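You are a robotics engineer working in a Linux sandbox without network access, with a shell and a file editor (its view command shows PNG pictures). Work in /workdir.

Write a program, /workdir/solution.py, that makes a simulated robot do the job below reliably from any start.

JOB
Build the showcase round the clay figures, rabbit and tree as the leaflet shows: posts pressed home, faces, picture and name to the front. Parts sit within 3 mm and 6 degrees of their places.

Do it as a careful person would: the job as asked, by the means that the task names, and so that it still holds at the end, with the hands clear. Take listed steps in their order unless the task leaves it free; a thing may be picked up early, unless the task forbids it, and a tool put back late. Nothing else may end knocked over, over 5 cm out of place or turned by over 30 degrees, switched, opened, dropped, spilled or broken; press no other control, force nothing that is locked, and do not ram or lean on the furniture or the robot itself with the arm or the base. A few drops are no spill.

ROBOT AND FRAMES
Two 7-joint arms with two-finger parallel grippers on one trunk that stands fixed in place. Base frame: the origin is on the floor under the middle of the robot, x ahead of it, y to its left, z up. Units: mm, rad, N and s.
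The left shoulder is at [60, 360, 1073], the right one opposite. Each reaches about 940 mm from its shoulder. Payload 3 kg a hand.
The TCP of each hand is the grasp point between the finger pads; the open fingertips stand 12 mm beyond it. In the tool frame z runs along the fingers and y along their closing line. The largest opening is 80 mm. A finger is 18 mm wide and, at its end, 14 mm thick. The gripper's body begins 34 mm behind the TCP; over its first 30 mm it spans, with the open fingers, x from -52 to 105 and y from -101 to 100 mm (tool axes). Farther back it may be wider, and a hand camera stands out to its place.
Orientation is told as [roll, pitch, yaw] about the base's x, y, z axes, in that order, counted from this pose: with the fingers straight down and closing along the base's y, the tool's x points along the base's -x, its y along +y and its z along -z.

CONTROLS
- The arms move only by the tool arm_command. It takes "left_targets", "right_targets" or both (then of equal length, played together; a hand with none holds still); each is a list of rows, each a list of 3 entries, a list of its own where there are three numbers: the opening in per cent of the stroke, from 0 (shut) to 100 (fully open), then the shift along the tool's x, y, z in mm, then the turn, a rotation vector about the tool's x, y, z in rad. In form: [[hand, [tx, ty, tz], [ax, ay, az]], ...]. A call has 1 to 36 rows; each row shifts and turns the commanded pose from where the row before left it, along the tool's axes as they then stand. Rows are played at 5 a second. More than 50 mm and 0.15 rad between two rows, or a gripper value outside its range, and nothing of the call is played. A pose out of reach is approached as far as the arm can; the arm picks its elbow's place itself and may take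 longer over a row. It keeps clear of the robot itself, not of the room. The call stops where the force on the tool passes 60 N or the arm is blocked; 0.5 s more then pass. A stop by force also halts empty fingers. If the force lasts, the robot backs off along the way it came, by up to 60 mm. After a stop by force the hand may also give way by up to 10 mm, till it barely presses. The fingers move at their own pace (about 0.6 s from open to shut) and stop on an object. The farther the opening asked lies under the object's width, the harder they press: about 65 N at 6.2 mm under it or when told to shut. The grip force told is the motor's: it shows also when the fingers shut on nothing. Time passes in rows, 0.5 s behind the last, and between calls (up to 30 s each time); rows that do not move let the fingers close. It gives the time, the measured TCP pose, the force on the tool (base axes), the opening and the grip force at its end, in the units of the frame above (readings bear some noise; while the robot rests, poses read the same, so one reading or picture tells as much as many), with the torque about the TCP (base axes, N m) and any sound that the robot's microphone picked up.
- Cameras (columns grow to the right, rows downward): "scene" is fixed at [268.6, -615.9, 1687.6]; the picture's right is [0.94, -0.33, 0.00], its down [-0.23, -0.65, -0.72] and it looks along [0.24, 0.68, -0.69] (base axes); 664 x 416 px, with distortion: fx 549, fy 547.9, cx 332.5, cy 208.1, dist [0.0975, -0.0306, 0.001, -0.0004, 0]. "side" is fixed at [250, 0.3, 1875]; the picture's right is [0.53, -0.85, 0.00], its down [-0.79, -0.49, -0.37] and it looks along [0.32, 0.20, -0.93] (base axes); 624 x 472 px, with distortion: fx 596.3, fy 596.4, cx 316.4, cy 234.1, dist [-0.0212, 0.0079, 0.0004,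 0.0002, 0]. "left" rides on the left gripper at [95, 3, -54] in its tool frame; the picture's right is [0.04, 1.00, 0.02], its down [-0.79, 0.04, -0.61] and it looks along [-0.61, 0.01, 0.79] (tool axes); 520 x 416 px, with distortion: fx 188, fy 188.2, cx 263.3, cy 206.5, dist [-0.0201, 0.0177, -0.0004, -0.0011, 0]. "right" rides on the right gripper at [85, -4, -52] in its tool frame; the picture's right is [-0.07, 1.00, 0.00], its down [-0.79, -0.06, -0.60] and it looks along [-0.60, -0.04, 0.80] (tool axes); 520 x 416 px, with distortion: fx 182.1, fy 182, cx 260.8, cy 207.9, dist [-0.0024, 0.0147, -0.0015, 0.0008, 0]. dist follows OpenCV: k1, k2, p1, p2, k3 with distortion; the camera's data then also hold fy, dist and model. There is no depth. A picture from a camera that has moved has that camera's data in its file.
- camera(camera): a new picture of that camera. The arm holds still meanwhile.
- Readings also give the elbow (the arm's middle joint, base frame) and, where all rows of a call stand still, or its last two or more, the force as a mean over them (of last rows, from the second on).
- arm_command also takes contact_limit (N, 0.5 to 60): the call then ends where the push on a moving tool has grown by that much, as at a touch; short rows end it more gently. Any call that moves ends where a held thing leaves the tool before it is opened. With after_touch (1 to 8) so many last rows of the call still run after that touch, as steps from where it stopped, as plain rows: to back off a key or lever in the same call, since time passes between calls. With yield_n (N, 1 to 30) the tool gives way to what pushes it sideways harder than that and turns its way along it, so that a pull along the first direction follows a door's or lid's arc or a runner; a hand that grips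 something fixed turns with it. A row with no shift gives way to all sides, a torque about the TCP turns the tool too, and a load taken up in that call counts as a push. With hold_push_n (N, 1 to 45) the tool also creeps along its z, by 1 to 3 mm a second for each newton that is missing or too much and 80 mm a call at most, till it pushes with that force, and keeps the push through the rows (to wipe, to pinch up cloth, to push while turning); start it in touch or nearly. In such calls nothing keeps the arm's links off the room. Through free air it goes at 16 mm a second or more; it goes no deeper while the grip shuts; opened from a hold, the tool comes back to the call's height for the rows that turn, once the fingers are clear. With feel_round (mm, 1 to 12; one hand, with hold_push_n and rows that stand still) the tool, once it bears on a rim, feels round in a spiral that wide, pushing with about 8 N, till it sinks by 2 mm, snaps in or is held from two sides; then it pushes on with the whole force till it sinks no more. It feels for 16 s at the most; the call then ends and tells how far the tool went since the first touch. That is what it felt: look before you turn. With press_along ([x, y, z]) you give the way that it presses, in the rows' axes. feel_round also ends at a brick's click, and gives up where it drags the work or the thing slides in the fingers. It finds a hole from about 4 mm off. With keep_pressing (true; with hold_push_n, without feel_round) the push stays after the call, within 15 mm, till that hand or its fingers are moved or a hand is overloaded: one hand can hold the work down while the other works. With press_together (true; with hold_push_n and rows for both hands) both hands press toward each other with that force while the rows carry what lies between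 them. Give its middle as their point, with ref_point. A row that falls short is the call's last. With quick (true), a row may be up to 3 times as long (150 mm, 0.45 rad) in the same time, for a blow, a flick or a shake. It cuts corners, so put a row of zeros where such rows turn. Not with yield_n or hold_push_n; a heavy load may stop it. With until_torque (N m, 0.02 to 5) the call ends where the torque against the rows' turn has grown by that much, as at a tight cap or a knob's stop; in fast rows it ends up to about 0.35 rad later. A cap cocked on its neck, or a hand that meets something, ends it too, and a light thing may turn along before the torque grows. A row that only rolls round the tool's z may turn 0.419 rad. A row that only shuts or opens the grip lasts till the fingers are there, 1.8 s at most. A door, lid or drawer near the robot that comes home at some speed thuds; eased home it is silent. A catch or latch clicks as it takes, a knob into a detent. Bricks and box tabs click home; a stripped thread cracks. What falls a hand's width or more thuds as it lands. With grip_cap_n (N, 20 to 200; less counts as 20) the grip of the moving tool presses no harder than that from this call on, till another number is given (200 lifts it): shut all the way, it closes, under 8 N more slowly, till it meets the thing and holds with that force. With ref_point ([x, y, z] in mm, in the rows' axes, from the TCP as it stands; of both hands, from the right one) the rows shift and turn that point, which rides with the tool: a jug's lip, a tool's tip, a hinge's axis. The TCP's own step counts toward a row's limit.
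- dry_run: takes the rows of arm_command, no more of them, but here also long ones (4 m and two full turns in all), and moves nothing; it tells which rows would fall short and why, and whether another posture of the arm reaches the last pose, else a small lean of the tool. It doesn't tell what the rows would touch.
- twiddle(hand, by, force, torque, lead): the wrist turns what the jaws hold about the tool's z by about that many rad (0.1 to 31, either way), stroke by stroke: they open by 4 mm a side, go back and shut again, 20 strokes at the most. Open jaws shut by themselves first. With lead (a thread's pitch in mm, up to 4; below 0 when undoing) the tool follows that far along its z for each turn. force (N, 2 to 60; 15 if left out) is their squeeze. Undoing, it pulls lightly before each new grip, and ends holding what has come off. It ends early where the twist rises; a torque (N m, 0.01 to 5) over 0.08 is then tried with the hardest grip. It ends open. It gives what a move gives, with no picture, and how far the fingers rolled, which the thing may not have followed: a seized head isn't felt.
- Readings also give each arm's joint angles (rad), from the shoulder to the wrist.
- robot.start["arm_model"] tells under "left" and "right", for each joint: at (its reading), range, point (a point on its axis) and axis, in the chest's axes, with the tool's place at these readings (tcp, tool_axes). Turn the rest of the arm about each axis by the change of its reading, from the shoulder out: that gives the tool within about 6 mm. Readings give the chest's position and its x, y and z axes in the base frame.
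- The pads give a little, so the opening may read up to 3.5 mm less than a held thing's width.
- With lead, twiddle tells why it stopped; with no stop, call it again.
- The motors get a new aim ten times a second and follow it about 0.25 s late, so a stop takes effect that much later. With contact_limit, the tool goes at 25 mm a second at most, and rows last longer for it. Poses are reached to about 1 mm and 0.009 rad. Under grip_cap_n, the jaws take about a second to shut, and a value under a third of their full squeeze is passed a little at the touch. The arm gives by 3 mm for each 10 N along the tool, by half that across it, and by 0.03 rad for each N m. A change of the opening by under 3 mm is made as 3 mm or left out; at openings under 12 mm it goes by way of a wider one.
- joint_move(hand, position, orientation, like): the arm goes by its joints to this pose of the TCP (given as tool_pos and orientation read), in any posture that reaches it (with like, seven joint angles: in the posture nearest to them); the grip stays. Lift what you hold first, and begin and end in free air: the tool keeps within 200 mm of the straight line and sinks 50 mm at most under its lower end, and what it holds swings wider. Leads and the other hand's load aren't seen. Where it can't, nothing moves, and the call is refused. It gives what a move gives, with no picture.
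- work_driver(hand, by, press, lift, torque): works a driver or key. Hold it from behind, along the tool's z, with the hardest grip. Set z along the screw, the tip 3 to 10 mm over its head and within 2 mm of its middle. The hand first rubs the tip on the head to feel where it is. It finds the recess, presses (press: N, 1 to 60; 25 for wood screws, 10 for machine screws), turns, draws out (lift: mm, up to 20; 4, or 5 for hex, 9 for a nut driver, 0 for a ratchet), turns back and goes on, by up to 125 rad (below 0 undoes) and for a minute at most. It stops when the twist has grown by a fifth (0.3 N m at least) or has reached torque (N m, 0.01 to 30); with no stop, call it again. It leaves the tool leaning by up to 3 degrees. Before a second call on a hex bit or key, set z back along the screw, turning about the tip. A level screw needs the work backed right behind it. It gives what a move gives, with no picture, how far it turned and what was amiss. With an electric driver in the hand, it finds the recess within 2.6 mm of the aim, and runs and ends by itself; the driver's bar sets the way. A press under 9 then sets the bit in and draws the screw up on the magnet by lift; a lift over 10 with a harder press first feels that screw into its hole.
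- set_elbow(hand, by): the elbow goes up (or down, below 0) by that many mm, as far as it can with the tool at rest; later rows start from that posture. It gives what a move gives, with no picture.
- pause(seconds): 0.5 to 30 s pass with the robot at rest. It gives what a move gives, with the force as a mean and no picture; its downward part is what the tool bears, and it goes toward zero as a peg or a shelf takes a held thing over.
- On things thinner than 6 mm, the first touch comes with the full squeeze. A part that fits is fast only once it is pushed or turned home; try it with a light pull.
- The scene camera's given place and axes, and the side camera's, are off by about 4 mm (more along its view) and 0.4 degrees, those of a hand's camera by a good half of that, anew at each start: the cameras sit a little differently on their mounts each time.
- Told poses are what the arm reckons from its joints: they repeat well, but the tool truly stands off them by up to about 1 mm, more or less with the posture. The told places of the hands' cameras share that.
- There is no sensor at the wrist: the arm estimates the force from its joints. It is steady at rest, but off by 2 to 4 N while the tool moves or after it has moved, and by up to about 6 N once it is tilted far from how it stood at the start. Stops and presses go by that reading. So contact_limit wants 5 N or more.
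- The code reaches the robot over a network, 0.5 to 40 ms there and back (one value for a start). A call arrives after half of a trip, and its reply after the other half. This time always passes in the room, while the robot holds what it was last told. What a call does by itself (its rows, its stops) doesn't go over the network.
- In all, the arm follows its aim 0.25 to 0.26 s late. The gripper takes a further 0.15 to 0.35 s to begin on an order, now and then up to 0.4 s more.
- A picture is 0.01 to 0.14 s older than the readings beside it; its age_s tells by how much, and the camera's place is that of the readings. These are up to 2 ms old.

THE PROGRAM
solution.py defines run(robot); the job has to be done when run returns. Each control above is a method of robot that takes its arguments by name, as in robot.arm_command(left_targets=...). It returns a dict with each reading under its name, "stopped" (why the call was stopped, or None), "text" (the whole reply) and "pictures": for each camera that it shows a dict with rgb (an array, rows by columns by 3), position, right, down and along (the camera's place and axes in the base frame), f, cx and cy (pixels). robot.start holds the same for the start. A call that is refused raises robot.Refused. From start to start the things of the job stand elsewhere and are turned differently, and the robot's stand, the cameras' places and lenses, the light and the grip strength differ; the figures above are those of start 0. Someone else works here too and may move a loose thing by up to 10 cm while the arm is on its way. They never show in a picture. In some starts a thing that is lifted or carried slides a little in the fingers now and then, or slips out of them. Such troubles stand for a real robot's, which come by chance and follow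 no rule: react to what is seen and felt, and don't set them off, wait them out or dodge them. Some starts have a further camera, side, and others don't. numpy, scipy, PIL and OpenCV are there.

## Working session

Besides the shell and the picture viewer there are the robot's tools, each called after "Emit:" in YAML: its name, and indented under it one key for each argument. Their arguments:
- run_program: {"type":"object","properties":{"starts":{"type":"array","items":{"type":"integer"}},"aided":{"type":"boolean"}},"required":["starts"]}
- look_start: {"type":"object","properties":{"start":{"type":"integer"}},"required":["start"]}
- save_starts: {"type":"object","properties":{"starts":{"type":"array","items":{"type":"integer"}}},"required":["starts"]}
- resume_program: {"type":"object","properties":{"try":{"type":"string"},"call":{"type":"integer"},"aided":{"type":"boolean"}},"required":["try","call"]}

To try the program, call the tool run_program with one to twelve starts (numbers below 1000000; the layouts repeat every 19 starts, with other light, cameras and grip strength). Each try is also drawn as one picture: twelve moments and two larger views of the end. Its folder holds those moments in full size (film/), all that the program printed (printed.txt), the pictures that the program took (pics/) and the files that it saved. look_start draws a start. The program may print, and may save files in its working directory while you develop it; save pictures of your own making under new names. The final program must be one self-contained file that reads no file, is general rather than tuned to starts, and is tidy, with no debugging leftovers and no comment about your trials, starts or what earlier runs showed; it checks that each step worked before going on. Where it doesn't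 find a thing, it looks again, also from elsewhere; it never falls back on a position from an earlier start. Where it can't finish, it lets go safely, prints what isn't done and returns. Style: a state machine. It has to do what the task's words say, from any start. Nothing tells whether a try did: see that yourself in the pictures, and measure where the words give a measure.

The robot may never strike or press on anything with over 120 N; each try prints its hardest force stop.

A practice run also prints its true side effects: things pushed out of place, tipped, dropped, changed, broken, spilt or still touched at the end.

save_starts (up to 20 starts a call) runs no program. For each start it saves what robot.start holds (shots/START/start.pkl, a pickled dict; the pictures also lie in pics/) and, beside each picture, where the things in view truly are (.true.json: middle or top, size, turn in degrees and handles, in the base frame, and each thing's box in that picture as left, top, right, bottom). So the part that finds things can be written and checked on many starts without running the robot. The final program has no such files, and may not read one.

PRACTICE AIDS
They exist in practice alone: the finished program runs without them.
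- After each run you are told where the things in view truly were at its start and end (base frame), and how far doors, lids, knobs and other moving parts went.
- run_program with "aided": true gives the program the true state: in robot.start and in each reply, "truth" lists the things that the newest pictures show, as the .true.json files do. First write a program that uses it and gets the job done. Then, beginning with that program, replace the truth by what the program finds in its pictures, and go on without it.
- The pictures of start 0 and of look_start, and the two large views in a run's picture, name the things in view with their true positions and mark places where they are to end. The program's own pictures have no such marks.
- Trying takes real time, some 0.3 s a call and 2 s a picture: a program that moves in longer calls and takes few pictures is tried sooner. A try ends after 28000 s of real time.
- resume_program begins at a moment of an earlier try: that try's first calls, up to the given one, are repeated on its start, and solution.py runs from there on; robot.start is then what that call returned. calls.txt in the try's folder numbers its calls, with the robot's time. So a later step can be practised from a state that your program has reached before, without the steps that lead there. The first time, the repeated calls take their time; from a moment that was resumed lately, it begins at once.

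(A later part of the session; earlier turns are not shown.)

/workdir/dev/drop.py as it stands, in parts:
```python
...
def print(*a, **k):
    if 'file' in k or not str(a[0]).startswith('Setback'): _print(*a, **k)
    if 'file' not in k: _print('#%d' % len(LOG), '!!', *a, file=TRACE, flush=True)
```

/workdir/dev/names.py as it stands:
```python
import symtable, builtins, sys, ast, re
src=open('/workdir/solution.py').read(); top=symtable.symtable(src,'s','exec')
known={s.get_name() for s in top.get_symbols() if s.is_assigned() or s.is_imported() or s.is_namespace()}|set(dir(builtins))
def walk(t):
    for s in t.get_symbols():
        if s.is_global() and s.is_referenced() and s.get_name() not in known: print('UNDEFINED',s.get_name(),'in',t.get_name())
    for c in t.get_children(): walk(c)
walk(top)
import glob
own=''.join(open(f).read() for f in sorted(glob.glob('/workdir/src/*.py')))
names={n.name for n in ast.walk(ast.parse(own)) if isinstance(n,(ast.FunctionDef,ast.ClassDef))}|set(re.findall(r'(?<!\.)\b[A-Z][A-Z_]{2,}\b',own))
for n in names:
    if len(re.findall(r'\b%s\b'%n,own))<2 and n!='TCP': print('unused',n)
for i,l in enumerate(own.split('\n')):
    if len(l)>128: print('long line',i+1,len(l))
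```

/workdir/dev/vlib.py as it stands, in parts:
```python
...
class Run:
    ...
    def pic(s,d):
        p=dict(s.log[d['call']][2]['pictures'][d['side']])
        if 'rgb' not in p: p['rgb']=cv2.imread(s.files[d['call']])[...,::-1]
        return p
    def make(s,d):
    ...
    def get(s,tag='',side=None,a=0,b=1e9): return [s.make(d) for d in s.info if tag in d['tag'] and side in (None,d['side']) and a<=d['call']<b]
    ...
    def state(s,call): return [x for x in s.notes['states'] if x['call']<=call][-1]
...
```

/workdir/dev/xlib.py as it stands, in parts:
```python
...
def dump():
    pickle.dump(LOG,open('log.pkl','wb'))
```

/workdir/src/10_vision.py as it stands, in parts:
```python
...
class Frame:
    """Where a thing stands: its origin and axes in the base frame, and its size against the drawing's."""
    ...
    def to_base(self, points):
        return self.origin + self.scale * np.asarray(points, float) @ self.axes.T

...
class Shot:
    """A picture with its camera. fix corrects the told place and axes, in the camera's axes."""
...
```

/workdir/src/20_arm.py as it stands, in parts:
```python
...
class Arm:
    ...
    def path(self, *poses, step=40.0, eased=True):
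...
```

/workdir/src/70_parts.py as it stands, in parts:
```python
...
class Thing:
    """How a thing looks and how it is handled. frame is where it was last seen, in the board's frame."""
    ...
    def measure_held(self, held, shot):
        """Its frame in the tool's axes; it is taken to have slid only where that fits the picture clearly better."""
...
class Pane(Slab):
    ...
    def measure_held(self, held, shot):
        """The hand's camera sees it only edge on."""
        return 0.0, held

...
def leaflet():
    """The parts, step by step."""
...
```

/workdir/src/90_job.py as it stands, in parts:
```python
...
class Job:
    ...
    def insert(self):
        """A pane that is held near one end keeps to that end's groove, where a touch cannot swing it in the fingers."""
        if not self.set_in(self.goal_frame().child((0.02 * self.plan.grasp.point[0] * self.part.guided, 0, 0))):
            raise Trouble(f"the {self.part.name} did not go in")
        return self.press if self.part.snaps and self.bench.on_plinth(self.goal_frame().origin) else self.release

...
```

View /workdir/v/a.png

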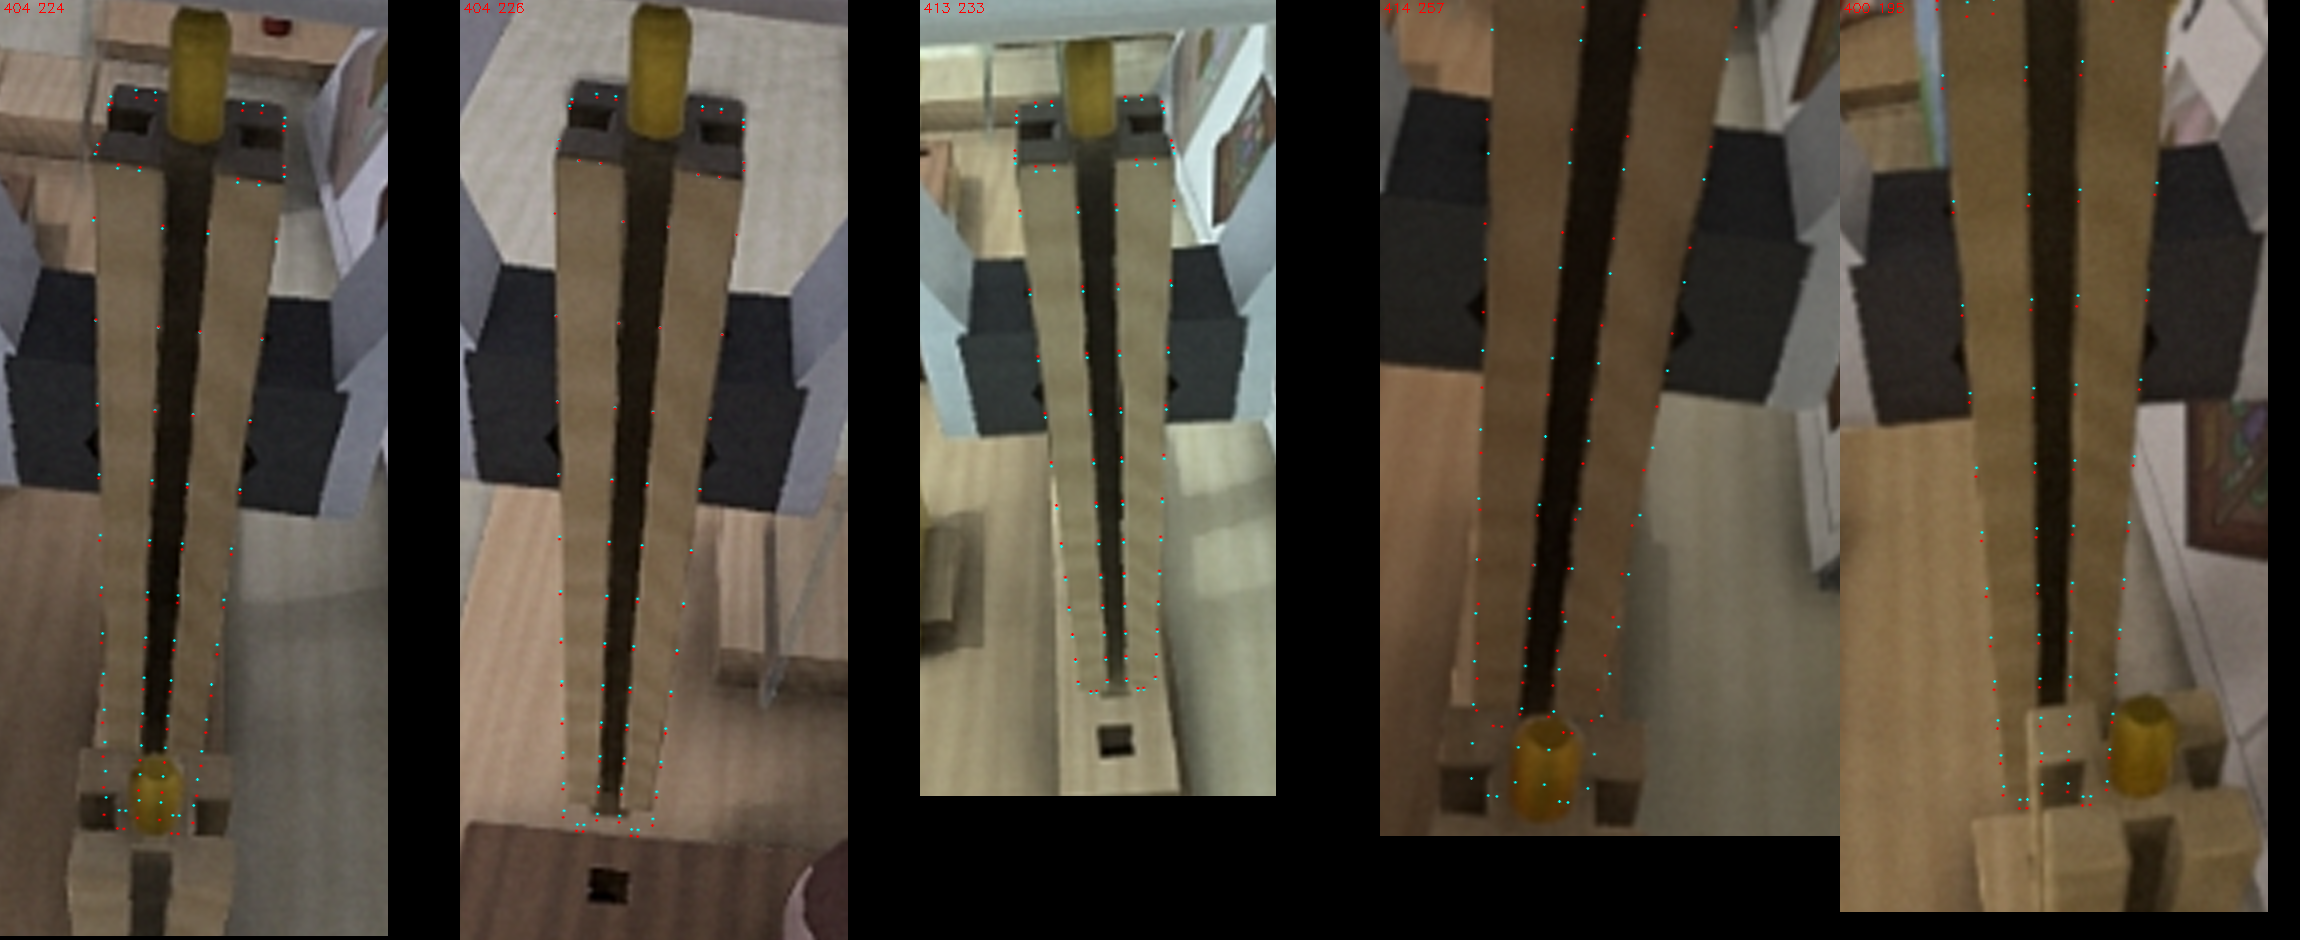

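```bash
cd /workdir; cat > dev/t48.py <<'E'
# in-hand fits at align, started from the as-gripped frame
import sys; sys.path.insert(0,'/workdir/dev')
from vlib import *
import os
F_='/workdir/dev/held_all.pkl'
if not os.path.exists(F_):
    out=[]
    for run in sorted(os.listdir('/workdir/runs')):
        if run[:3] not in ('019','022','023'): continue
        R=Run(run); parts=sum(leaflet(),[]); lift=None
        for d in R.info:
            if 'look_at_load' not in d['tag']: continue
            st=R.state(d['call']); p=parts[st['part']]
            if isinstance(p,Pane): continue
            o=dict(run=run,call=d['call'],part=st['part'],held=st['held'],grasp=st['grasp'],pic=R.pic(d),d=d,truth=R.log[d['call']][2].get('truth'),tone=R.make(d).tone)
            if st['state']=='lift': lift=o
            else:
                S=R.notes['states']; i=[n for n,x in enumerate(S) if x is st][0]
                o['calls']=S[i+2]['call']-S[i+1]['call'] if S[i+1]['state']=='insert' else -1; o['used']=S[i+1]['held']; out.append((lift,o))
    pickle.dump(out,open(F_,'wb'))
D=pickle.load(open(F_,'rb')); parts=sum(leaflet(),[])
def mk(o):
    d=o['d']; sh=Shot(o['pic'],d['fix']); sh.free=np.unpackbits(d['free'])[:sh.free.size].reshape(sh.free.shape); sh.tool=Frame(*d['tool']); sh.tone=o['tone']; return sh
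if __name__=='__main__':
  E=[]
  for l,o in D:
    p=parts[o['part']]
    if not isinstance(p,Post) or abs(o['grasp'][2])>0.8: continue
    H=Frame(*l['held']); foot=lambda F:(F.to_base((0,0,-10))-H.to_base((0,0,-10)))[0]
    sh=mk(o); p.play=Thing.play; a=foot(p.measure_held(H,sh)[1]); p.play=(1,0.3,2,0.004,0.008,0.004); b=foot(p.measure_held(H,sh)[1]); u=foot(Frame(*o['used']))
    E.append((u,a,b,o['calls']))
    if max(abs(u),abs(a))>1.0 or o['calls']>4: print(o['run'][9:],o['call'],'p%.2f used %.1f fresh %.1f tight %.1f calls %d'%(o['grasp'][2],u,a,b,o['calls']))
  E=np.array(E); g=E[:,3]<=4; print(len(E),g.sum(),E[g].mean(0),E[g].std(0))
E
OMP_NUM_THREADS=1 python dev/t48.py
```

```text
326 284 p0.15 used 2.4 fresh 2.3 tight -0.4 calls 5
326 315 p0.30 used -0.3 fresh -0.3 tight -0.4 calls 5
326 346 p-0.60 used -0.1 fresh 0.0 tight -0.0 calls 8
327 226 p0.15 used -0.6 fresh -0.5 tight -0.4 calls 5
327 290 p-0.45 used -0.6 fresh -0.5 tight -0.3 calls 6
330 225 p0.00 used 0.3 fresh 0.3 tight 0.2 calls 5
335 198 p0.00 used -0.1 fresh 0.0 tight 0.0 calls 5
335 235 p0.00 used 1.6 fresh 1.6 tight -0.0 calls 7
340 287 p0.15 used 2.2 fresh 1.4 tight 0.7 calls 4
384 257 p0.45 used 0.1 fresh -0.0 tight -0.2 calls 5
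386 256 p0.00 used -1.3 fresh -1.2 tight -1.0 calls 4
388 196 p0.15 used 1.9 fresh -1.7 tight 0.2 calls 7
388 231 p0.00 used -1.1 fresh -1.1 tight -0.9 calls 5
391 320 p-0.30 used -0.2 fresh -0.1 tight -0.1 calls 12
399 289 p0.15 used 1.4 fresh 1.4 tight 0.1 calls 4
402 255 p0.15 used 2.9 fresh 2.9 tight -0.3 calls 16
402 298 p0.60 used -1.7 fresh -1.5 tight -0.8 calls 3
402 327 p0.30 used -1.4 fresh -1.2 tight -0.6 calls 3
404 225 p0.00 used 6.2 fresh -0.3 tight -0.2 calls 40
404 312 p0.00 used 5.7 fresh -0.3 tight -0.2 calls 40
408 200 p0.00 used -0.9 fresh -0.8 tight -0.7 calls 5
408 262 p0.15 used 0.4 fresh -0.2 tight -0.3 calls 13
409 226 p0.00 used 3.1 fresh 3.1 tight 0.2 calls 6
409 287 p0.00 used 3.0 fresh 3.1 tight -0.1 calls 18
412 224 p0.00 used 0.2 fresh 0.3 tight 0.2 calls 7
412 258 p0.00 used 2.0 fresh 2.0 tight -0.2 calls 6
412 320 p0.00 used -0.1 fresh -0.1 tight -0.1 calls 7
413 263 p0.00 used 6.6 fresh -1.5 tight -1.1 calls 40
413 351 p0.00 used 6.3 fresh -0.9 tight -0.6 calls 40
414 196 p0.00 used -1.1 fresh -0.9 tight -0.4 calls 4
414 258 p0.00 used -10.3 fresh -0.7 tight -0.3 calls 40
414 415 p0.00 used -1.0 fresh -1.0 tight -0.5 calls 4
82 57 [-0.23 -0.23 -0.2   3.56] [0.62 0.54 0.31 0.5 ]
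```

```bash
cd /workdir && ls && wc -l src/* && cat build.sh && cat dev/ed.py
```

```text
__pycache__
build.sh
dev
mont.py
old
pics
runs
shots
solution.py
src
start0
summ.py
summ2.py
v
   13 src/00_head.py
  257 src/10_vision.py
  223 src/20_arm.py
  109 src/30_plinth.py
   60 src/40_survey.py
  130 src/50_plan.py
  130 src/60_figures.py
  567 src/70_parts.py
  215 src/80_bench.py
  293 src/90_job.py
 1997 total
#!/bin/bash
# build.sh            -> final program;  build.sh dev/x.py ... -> with logging and extra files
cd /workdir
if [ $# -eq 0 ]; then cat src/*.py > solution.py; else cat src/*.py "$@" dev/log.py > solution.py; fi
python -m py_compile solution.py && wc -l solution.py
python dev/names.py
def sub(f,a,b,n=1):
    s=open(f).read(); assert a in s,(f,a); open(f,'w').write(s.replace(a,b,n))
def between(f,a,b,new):
    s=open(f).read(); i=s.index(a); j=s.index(b,i) if b else len(s); open(f,'w').write(s[:i]+new+s[j:])
import glob
V,A,PL,SU,PN,FI,PA,BE,JO=[sorted(glob.glob(f'/workdir/src/{n}_*.py'))[0] for n in (10,20,30,40,50,60,70,80,90)]
```

```bash
cd /workdir && cat src/90_job*
```

```text
# ---------------------------------------------------------------- the job

PECKS = [(0, 0)] + [(r * math.cos(a), r * math.sin(a)) for r, count in ((1.2, 4), (2.4, 8)) for a in turns(count)]
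SETBACKS = 10


class Job:
    """The state machine. A state does one step, checks it and returns the next state."""

    def __init__(self, robot):
        self.robot, self.steps = robot, leaflet()
        self.bench = Bench(robot, sum(self.steps, []))
        self.part, self.plan, self.goal = None, None, None
        self.setbacks, self.begun, self.barred, self.doubted = 0, False, [], {}

    def run(self):
        state = self.survey
        while state:
            try:
                state = state()
            except (Trouble, self.robot.Refused, ValueError, cv2.error) as trouble:
                print(f"Setback: {trouble}")
                self.setbacks += 1
                state = self.recover if self.setbacks < SETBACKS + 4 else None
        missing = [part.name for part in self.bench.parts if not part.built]
        print(f"Not done: {', '.join(missing)}" if missing else "The showcase is built.")

    def goal_frame(self):
        return self.bench.plinth.frame.carry(self.goal)

    def way_out(self, pose, rise):
        """The poses by which the hand rises from the pose."""
        bench = self.bench
        if not (self.part and self.part.standoff and bench.on_plinth(bench.arm.board.to_local(pose[:3]))):
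            return [shifted(pose, rise * UP)]
        back, free = -self.part.standoff * axes_of(pose)[:, 2] * (1, 1, 0), (self.part.entry + 4) * UP
        return [shifted(pose, free), shifted(pose, free + back), shifted(pose, rise * UP + back)]

    def doubt(self, thing):
        """Asks for a closer look at a thing that seems to have been moved, unless one has just found it in its place."""
        if np.linalg.norm(thing.frame.origin - self.doubted.get(thing, math.inf)) > 4:
            self.doubted[thing] = thing.frame.origin
            raise Trouble(f"the {thing.name} seems to have been moved")

    def in_hand(self):
        width = self.plan.grasp.width
        return -min(4.5, width / 2) < self.bench.arm.opening - width < 4.0 + 12 * min(tilt_of(self.plan.source), 0.4)

    def look_at_load(self):
        """Measures how the part sits in the fingers; gives the picture and how far the part has slid."""
        bench, part = self.bench, self.part
        if not self.in_hand():
            raise Trouble(f"the {part.name} slipped out of the fingers")
        shot, before = bench.arm.look(), bench.held
        frame = shot.tool.carry(part.measure_held(before, shot)[1])
        bench.held = shot.tool.sees(stood_up(frame) if tilt_of(frame) < part.sway else frame)
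        slide = frame.to_base(self.plan.grasp.point) - shot.tool.origin
        return shot.without(frame.to_base(part.hull())), np.linalg.norm(slide)

    def hover(self, frame):
        """Takes the part to a little over the frame."""
        bench = self.bench
        bench.travel(self.way_out(bench.arm.holding(bench.held, frame), bench.depth_at(self.part, frame) + 26)[-1])

    def set_in(self, frame):
        """Lowers the part to the frame, trying a little aside where it lands on a rim; tells whether it got there."""
        part, arm = self.part, self.bench.arm
        pose, depth = arm.holding(self.bench.held, frame), self.bench.depth_at(part, frame)
        way = self.way_out(pose, depth + 4)[::-1]
        arm.move(at_height(way[0], arm.aim[2]), step=10, settle=1)
        arm.feel_along(way)
        if depth < 3:
            arm.feel(shifted(pose, -UP), step=2.0)
            return True
        for aside in PECKS:
            aim = shifted(pose, arm.board.axes @ (*aside, 0))
            if any(aside):
                arm.move(shifted(arm.aim, 4 * UP), at_height(aim, arm.aim[2] + 4), step=10, settle=1)
            arm.feel(shifted(aim, -0.6 * part.push * UP * (not part.guided)), part.push, 2.0)
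            if not self.in_hand():
                raise Trouble(f"the {part.name} slipped out of the fingers")
            if arm.pose[2] - pose[2] < min(part.give, 0.6 * depth) or arm.snapped:
                return True
        return False

    def push_home(self):
        arm = self.bench.arm
        deep = shifted(arm.aim, -30 * UP)
        for force in (30, 42, 55):
            if not arm.snapped:
                arm.feel(deep, force, 2.0)

    def let_go(self):
        """Opens the fingers a little and rises till they may open wide."""
        bench, arm = self.bench, self.bench.arm
        arm.play([at_height(arm.aim, arm.pose[2])])
        arm.grip(max(arm.opening, self.plan.grasp.width + RELEASE if self.plan else 0))
        bench.load = None
        way = self.way_out(arm.aim, 40)
        arm.move(*way[:-1], bench.lifted_clear(way[-1], 10), step=12)

    def survey(self):
        guesses = [(620, 20), (620, 250), (620, -200)]
        for arm in self.bench.arms.values():
            for each in self.bench.arms.values():
                each.move(at_height(each.aim, each.rest[2]), each.rest)
            survey(arm, guesses)
            guesses.insert(0, arm.board.origin[:2])
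            self.bench.arm = arm
        return self.scan

    def scan(self):
        """Looks over the parts of the first step that is not done, and settles on one of them."""
        bench = self.bench
        waiting = next(filter(None, ([part for part in step if not part.built] for step in self.steps)), None)
        if not waiting or self.setbacks >= SETBACKS:
            return self.finish
        figures = [part for part in bench.parts if isinstance(part, Figure) and not part.built and part not in waiting]
        bench.scan(waiting + figures, self.barred)
        unseen = [part for part in bench.parts if isinstance(part, (Lid, Plate)) and not (part.frame or part.fallen)]
        if unseen and any(part.frame and part.lying for part in waiting):
            bench.scan(unseen, [])
        if not (self.begun and self.part in waiting):
            self.part = bench.easiest(waiting)
        return self.inspect

    def inspect(self):
        part = self.part
        if part.frame and self.bench.inspect(part):
            return self.choose
        if part.frame and part.fallen:
            self.barred.append((*part.middle(part.frame)[:2], 0, 0, 0, 12, 0))
        part.frame = None
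        part.lose()
        self.setbacks += 1
        raise Trouble(f"the {part.name} was not found")

    def choose(self):
        bench, part = self.bench, self.part
        if part.at_home(bench.plinth.frame, 0.01 * min(self.setbacks - 1, 4)):
            if part.snaps and not part.clicked:
                return self.press_down
            part.built, part.fallen = True, False
            self.setbacks, self.begun, self.barred, self.doubted = 0, False, [], {}
            return self.scan
        if self.setbacks >= SETBACKS:
            return self.finish
        for _, plan in itertools.islice(bench.plans(part), 12):
            bench.use(plan.arm)
            held = held_by(plan.grasp, plan.arm.board.scale)
            ends = [plan.arm.holding(held, frame) for frame in (plan.source, plan.goal)]
            if plan.arm.can_follow([shifted(end, rise * UP) for end in ends for rise in (140, 0, 140)]):
                self.plan, self.goal = plan, bench.plinth.frame.sees(plan.goal)
                return self.approach
        self.begun = False
        self.setbacks += 1
        raise Trouble(f"there is no room to take the {part.name}")

    def approach(self):
        bench, part, (arm, grasp, source, _) = self.bench, self.part, self.plan
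        bench.use(arm)
        pose = arm.holding(held_by(grasp, arm.board.scale), source)
        seen = arm.board.carry(as_gripped(part.frame, grasp))
        arm.asked = STROKE
        over = self.way_out(np.r_[seen.to_base(grasp.point), pose[3:]], part.height - grasp.point[2] + 24)[-1]
        bench.travel(bench.lifted_clear(over, 8))
        if part.loose and not part.fallen:
            shot = arm.look()
            score, frame = part.measure(seen, [shot])
            if score < 0.6 * part.sure or np.any(np.abs((frame.origin - seen.origin) @ shot.tool.axes) > (8, 3, 8)):
                self.doubt(part)
        return self.grip

    def grip(self):
        bench, part, (arm, grasp, source, _) = self.bench, self.part, self.plan
        held = held_by(grasp, arm.board.scale)
        pose = arm.holding(held, source)
        arm.grip(grasp.opening)
        flat = part.lying and isinstance(part, Slab)
        if arm.feel(at_height(arm.aim, pose[2] - 4 * flat)) and arm.pose[2] > pose[2] + 1.5 + flat:
            raise Trouble(f"the fingers met something beside the {part.name}")
        arm.move(at_height(pose, arm.pose[2] + 0.2) if flat else pose, step=4)
        arm.grip(0, GENTLE if part.guided and tilt_of(source) > 0.1 else part.squeeze)
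        if not self.in_hand():
            raise Trouble(f"the fingers did not get the {part.name}")
        miss = frame_of(arm.pose).sees(frame_of(pose))
        miss = np.r_[miss.origin, cv2.Rodrigues(miss.axes)[0].ravel()] * (1, 0, 1, 0, 1, 0)
        bench.load, bench.held, self.begun = part, held.nudged(LEVEL, miss), True
        return self.lift

    def lift(self):
        """Lifts the part a little; one that slides in the fingers goes back down the way it came."""
        part, arm = self.part, self.bench.arm
        way = [arm.aim, *self.way_out(arm.aim, 40)]
        if arm.feel_along(way[1:], 30):
            raise Trouble(f"the {part.name} is stuck")
        arm.grip(0, part.squeeze)
        if self.look_at_load()[1] < 7:
            return self.carry
        arm.feel_along(way[-2::-1])
        part.lose()
        self.let_go()
        raise Trouble(f"the {part.name} has slid in the fingers")

    def carry(self):
        self.hover(self.goal_frame())
        return self.align

    def align(self):
        bench, plinth = self.bench, self.bench.plinth
        shot = self.look_at_load()[0]
        if bench.on_plinth(self.goal_frame().origin) and not bench.confirm(plinth, plinth.frame, [shot], 0.7):
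            self.doubt(plinth)
        return self.insert

    def insert(self):
        """A pane that is held near one end keeps to that end's groove, where a touch cannot swing it in the fingers."""
        if not self.set_in(self.goal_frame().child((0.02 * self.plan.grasp.point[0] * self.part.guided, 0, 0))):
            raise Trouble(f"the {self.part.name} did not go in")
        return self.press if self.part.snaps and self.bench.on_plinth(self.goal_frame().origin) else self.release

    def press(self):
        self.push_home()
        return self.release

    def press_down(self):
        """Presses a post that has not clicked home yet with a shut hand."""
        bench, arm, part = self.bench, self.bench.arm, self.part
        top = view_pose(arm, arm.board, bench.plinth.frame.carry(part.home).to_base((6, 0, part.height + 12)), 0.0)
        bench.travel(shifted(top, 20 * UP))
        arm.grip(0)
        part.clicked = True
        self.push_home()
        arm.move(shifted(top, 30 * UP), step=12)
        return self.choose

    def release(self):
        bench, part = self.bench, self.part
        part.frame = bench.plinth.frame.carry(part.home if part.guided else self.goal)
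        part.fallen, part.clicked = part.lying, bench.arm.snapped
        self.let_go()
        self.setbacks += 1
        return self.choose if part.guided else self.check

    def check(self):
        bench, part = self.bench, self.part
        shots = bench.close_shots(part)
        hull = bench.arm.board.carry(part.frame).to_base(part.hull())
        bench.confirm(bench.plinth, bench.plinth.frame, [shot.without(hull) for shot in shots])
        if not bench.confirm(part, bench.plinth.frame.carry(self.goal), shots, 0.7):
            part.lose()
            raise Trouble(f"the {part.name} is not where it was put")
        return self.choose

    def recover(self):
        """Takes a part that is still in the hand back to where it came from, and starts on it anew."""
        bench, arm = self.bench, self.bench.arm
        if not all(each.board for each in bench.arms.values()):
            return self.survey if self.setbacks < 3 else None
        if bench.load and self.in_hand():
            if self.setbacks <= SETBACKS:
                arm.move(*self.way_out(arm.aim, 20), step=10)
                self.hover(self.plan.source)
                self.set_in(self.plan.source)
            else:
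                arm.feel(at_height(arm.aim, arm.board.origin[2]))
        elif bench.load:
            self.part.lose()
        self.let_go()
        return self.review

    def review(self):
        """Makes sure of the plinth and, while the case is open, of the figures on it."""
        bench, plinth = self.bench, self.bench.plinth
        shots = [bench.look_from(plinth.frame.to_base((aside, -40, 200)), 0.0) for aside in (-40, 40)]
        if not (bench.confirm(plinth, plinth.frame, shots, 0.8)
                or bench.accept(plinth, bench.search(plinth, shots, plinth.frame.origin, 100, []), shots, 1.3)):
            self.doubted.pop(plinth, None)
        elif not any(part.built for part in bench.parts if isinstance(part, Pane)):
            for part in (part for part in bench.parts if part.built and isinstance(part, Figure)):
                if not bench.confirm(part, plinth.frame.carry(part.home), shots, 0.7):
                    part.lose()
                part.built = not part.fallen and part.at_home(plinth.frame, 0.04)
        return self.scan

    def finish(self):
        self.bench.park()


def run(robot):
    Job(robot).run()
```

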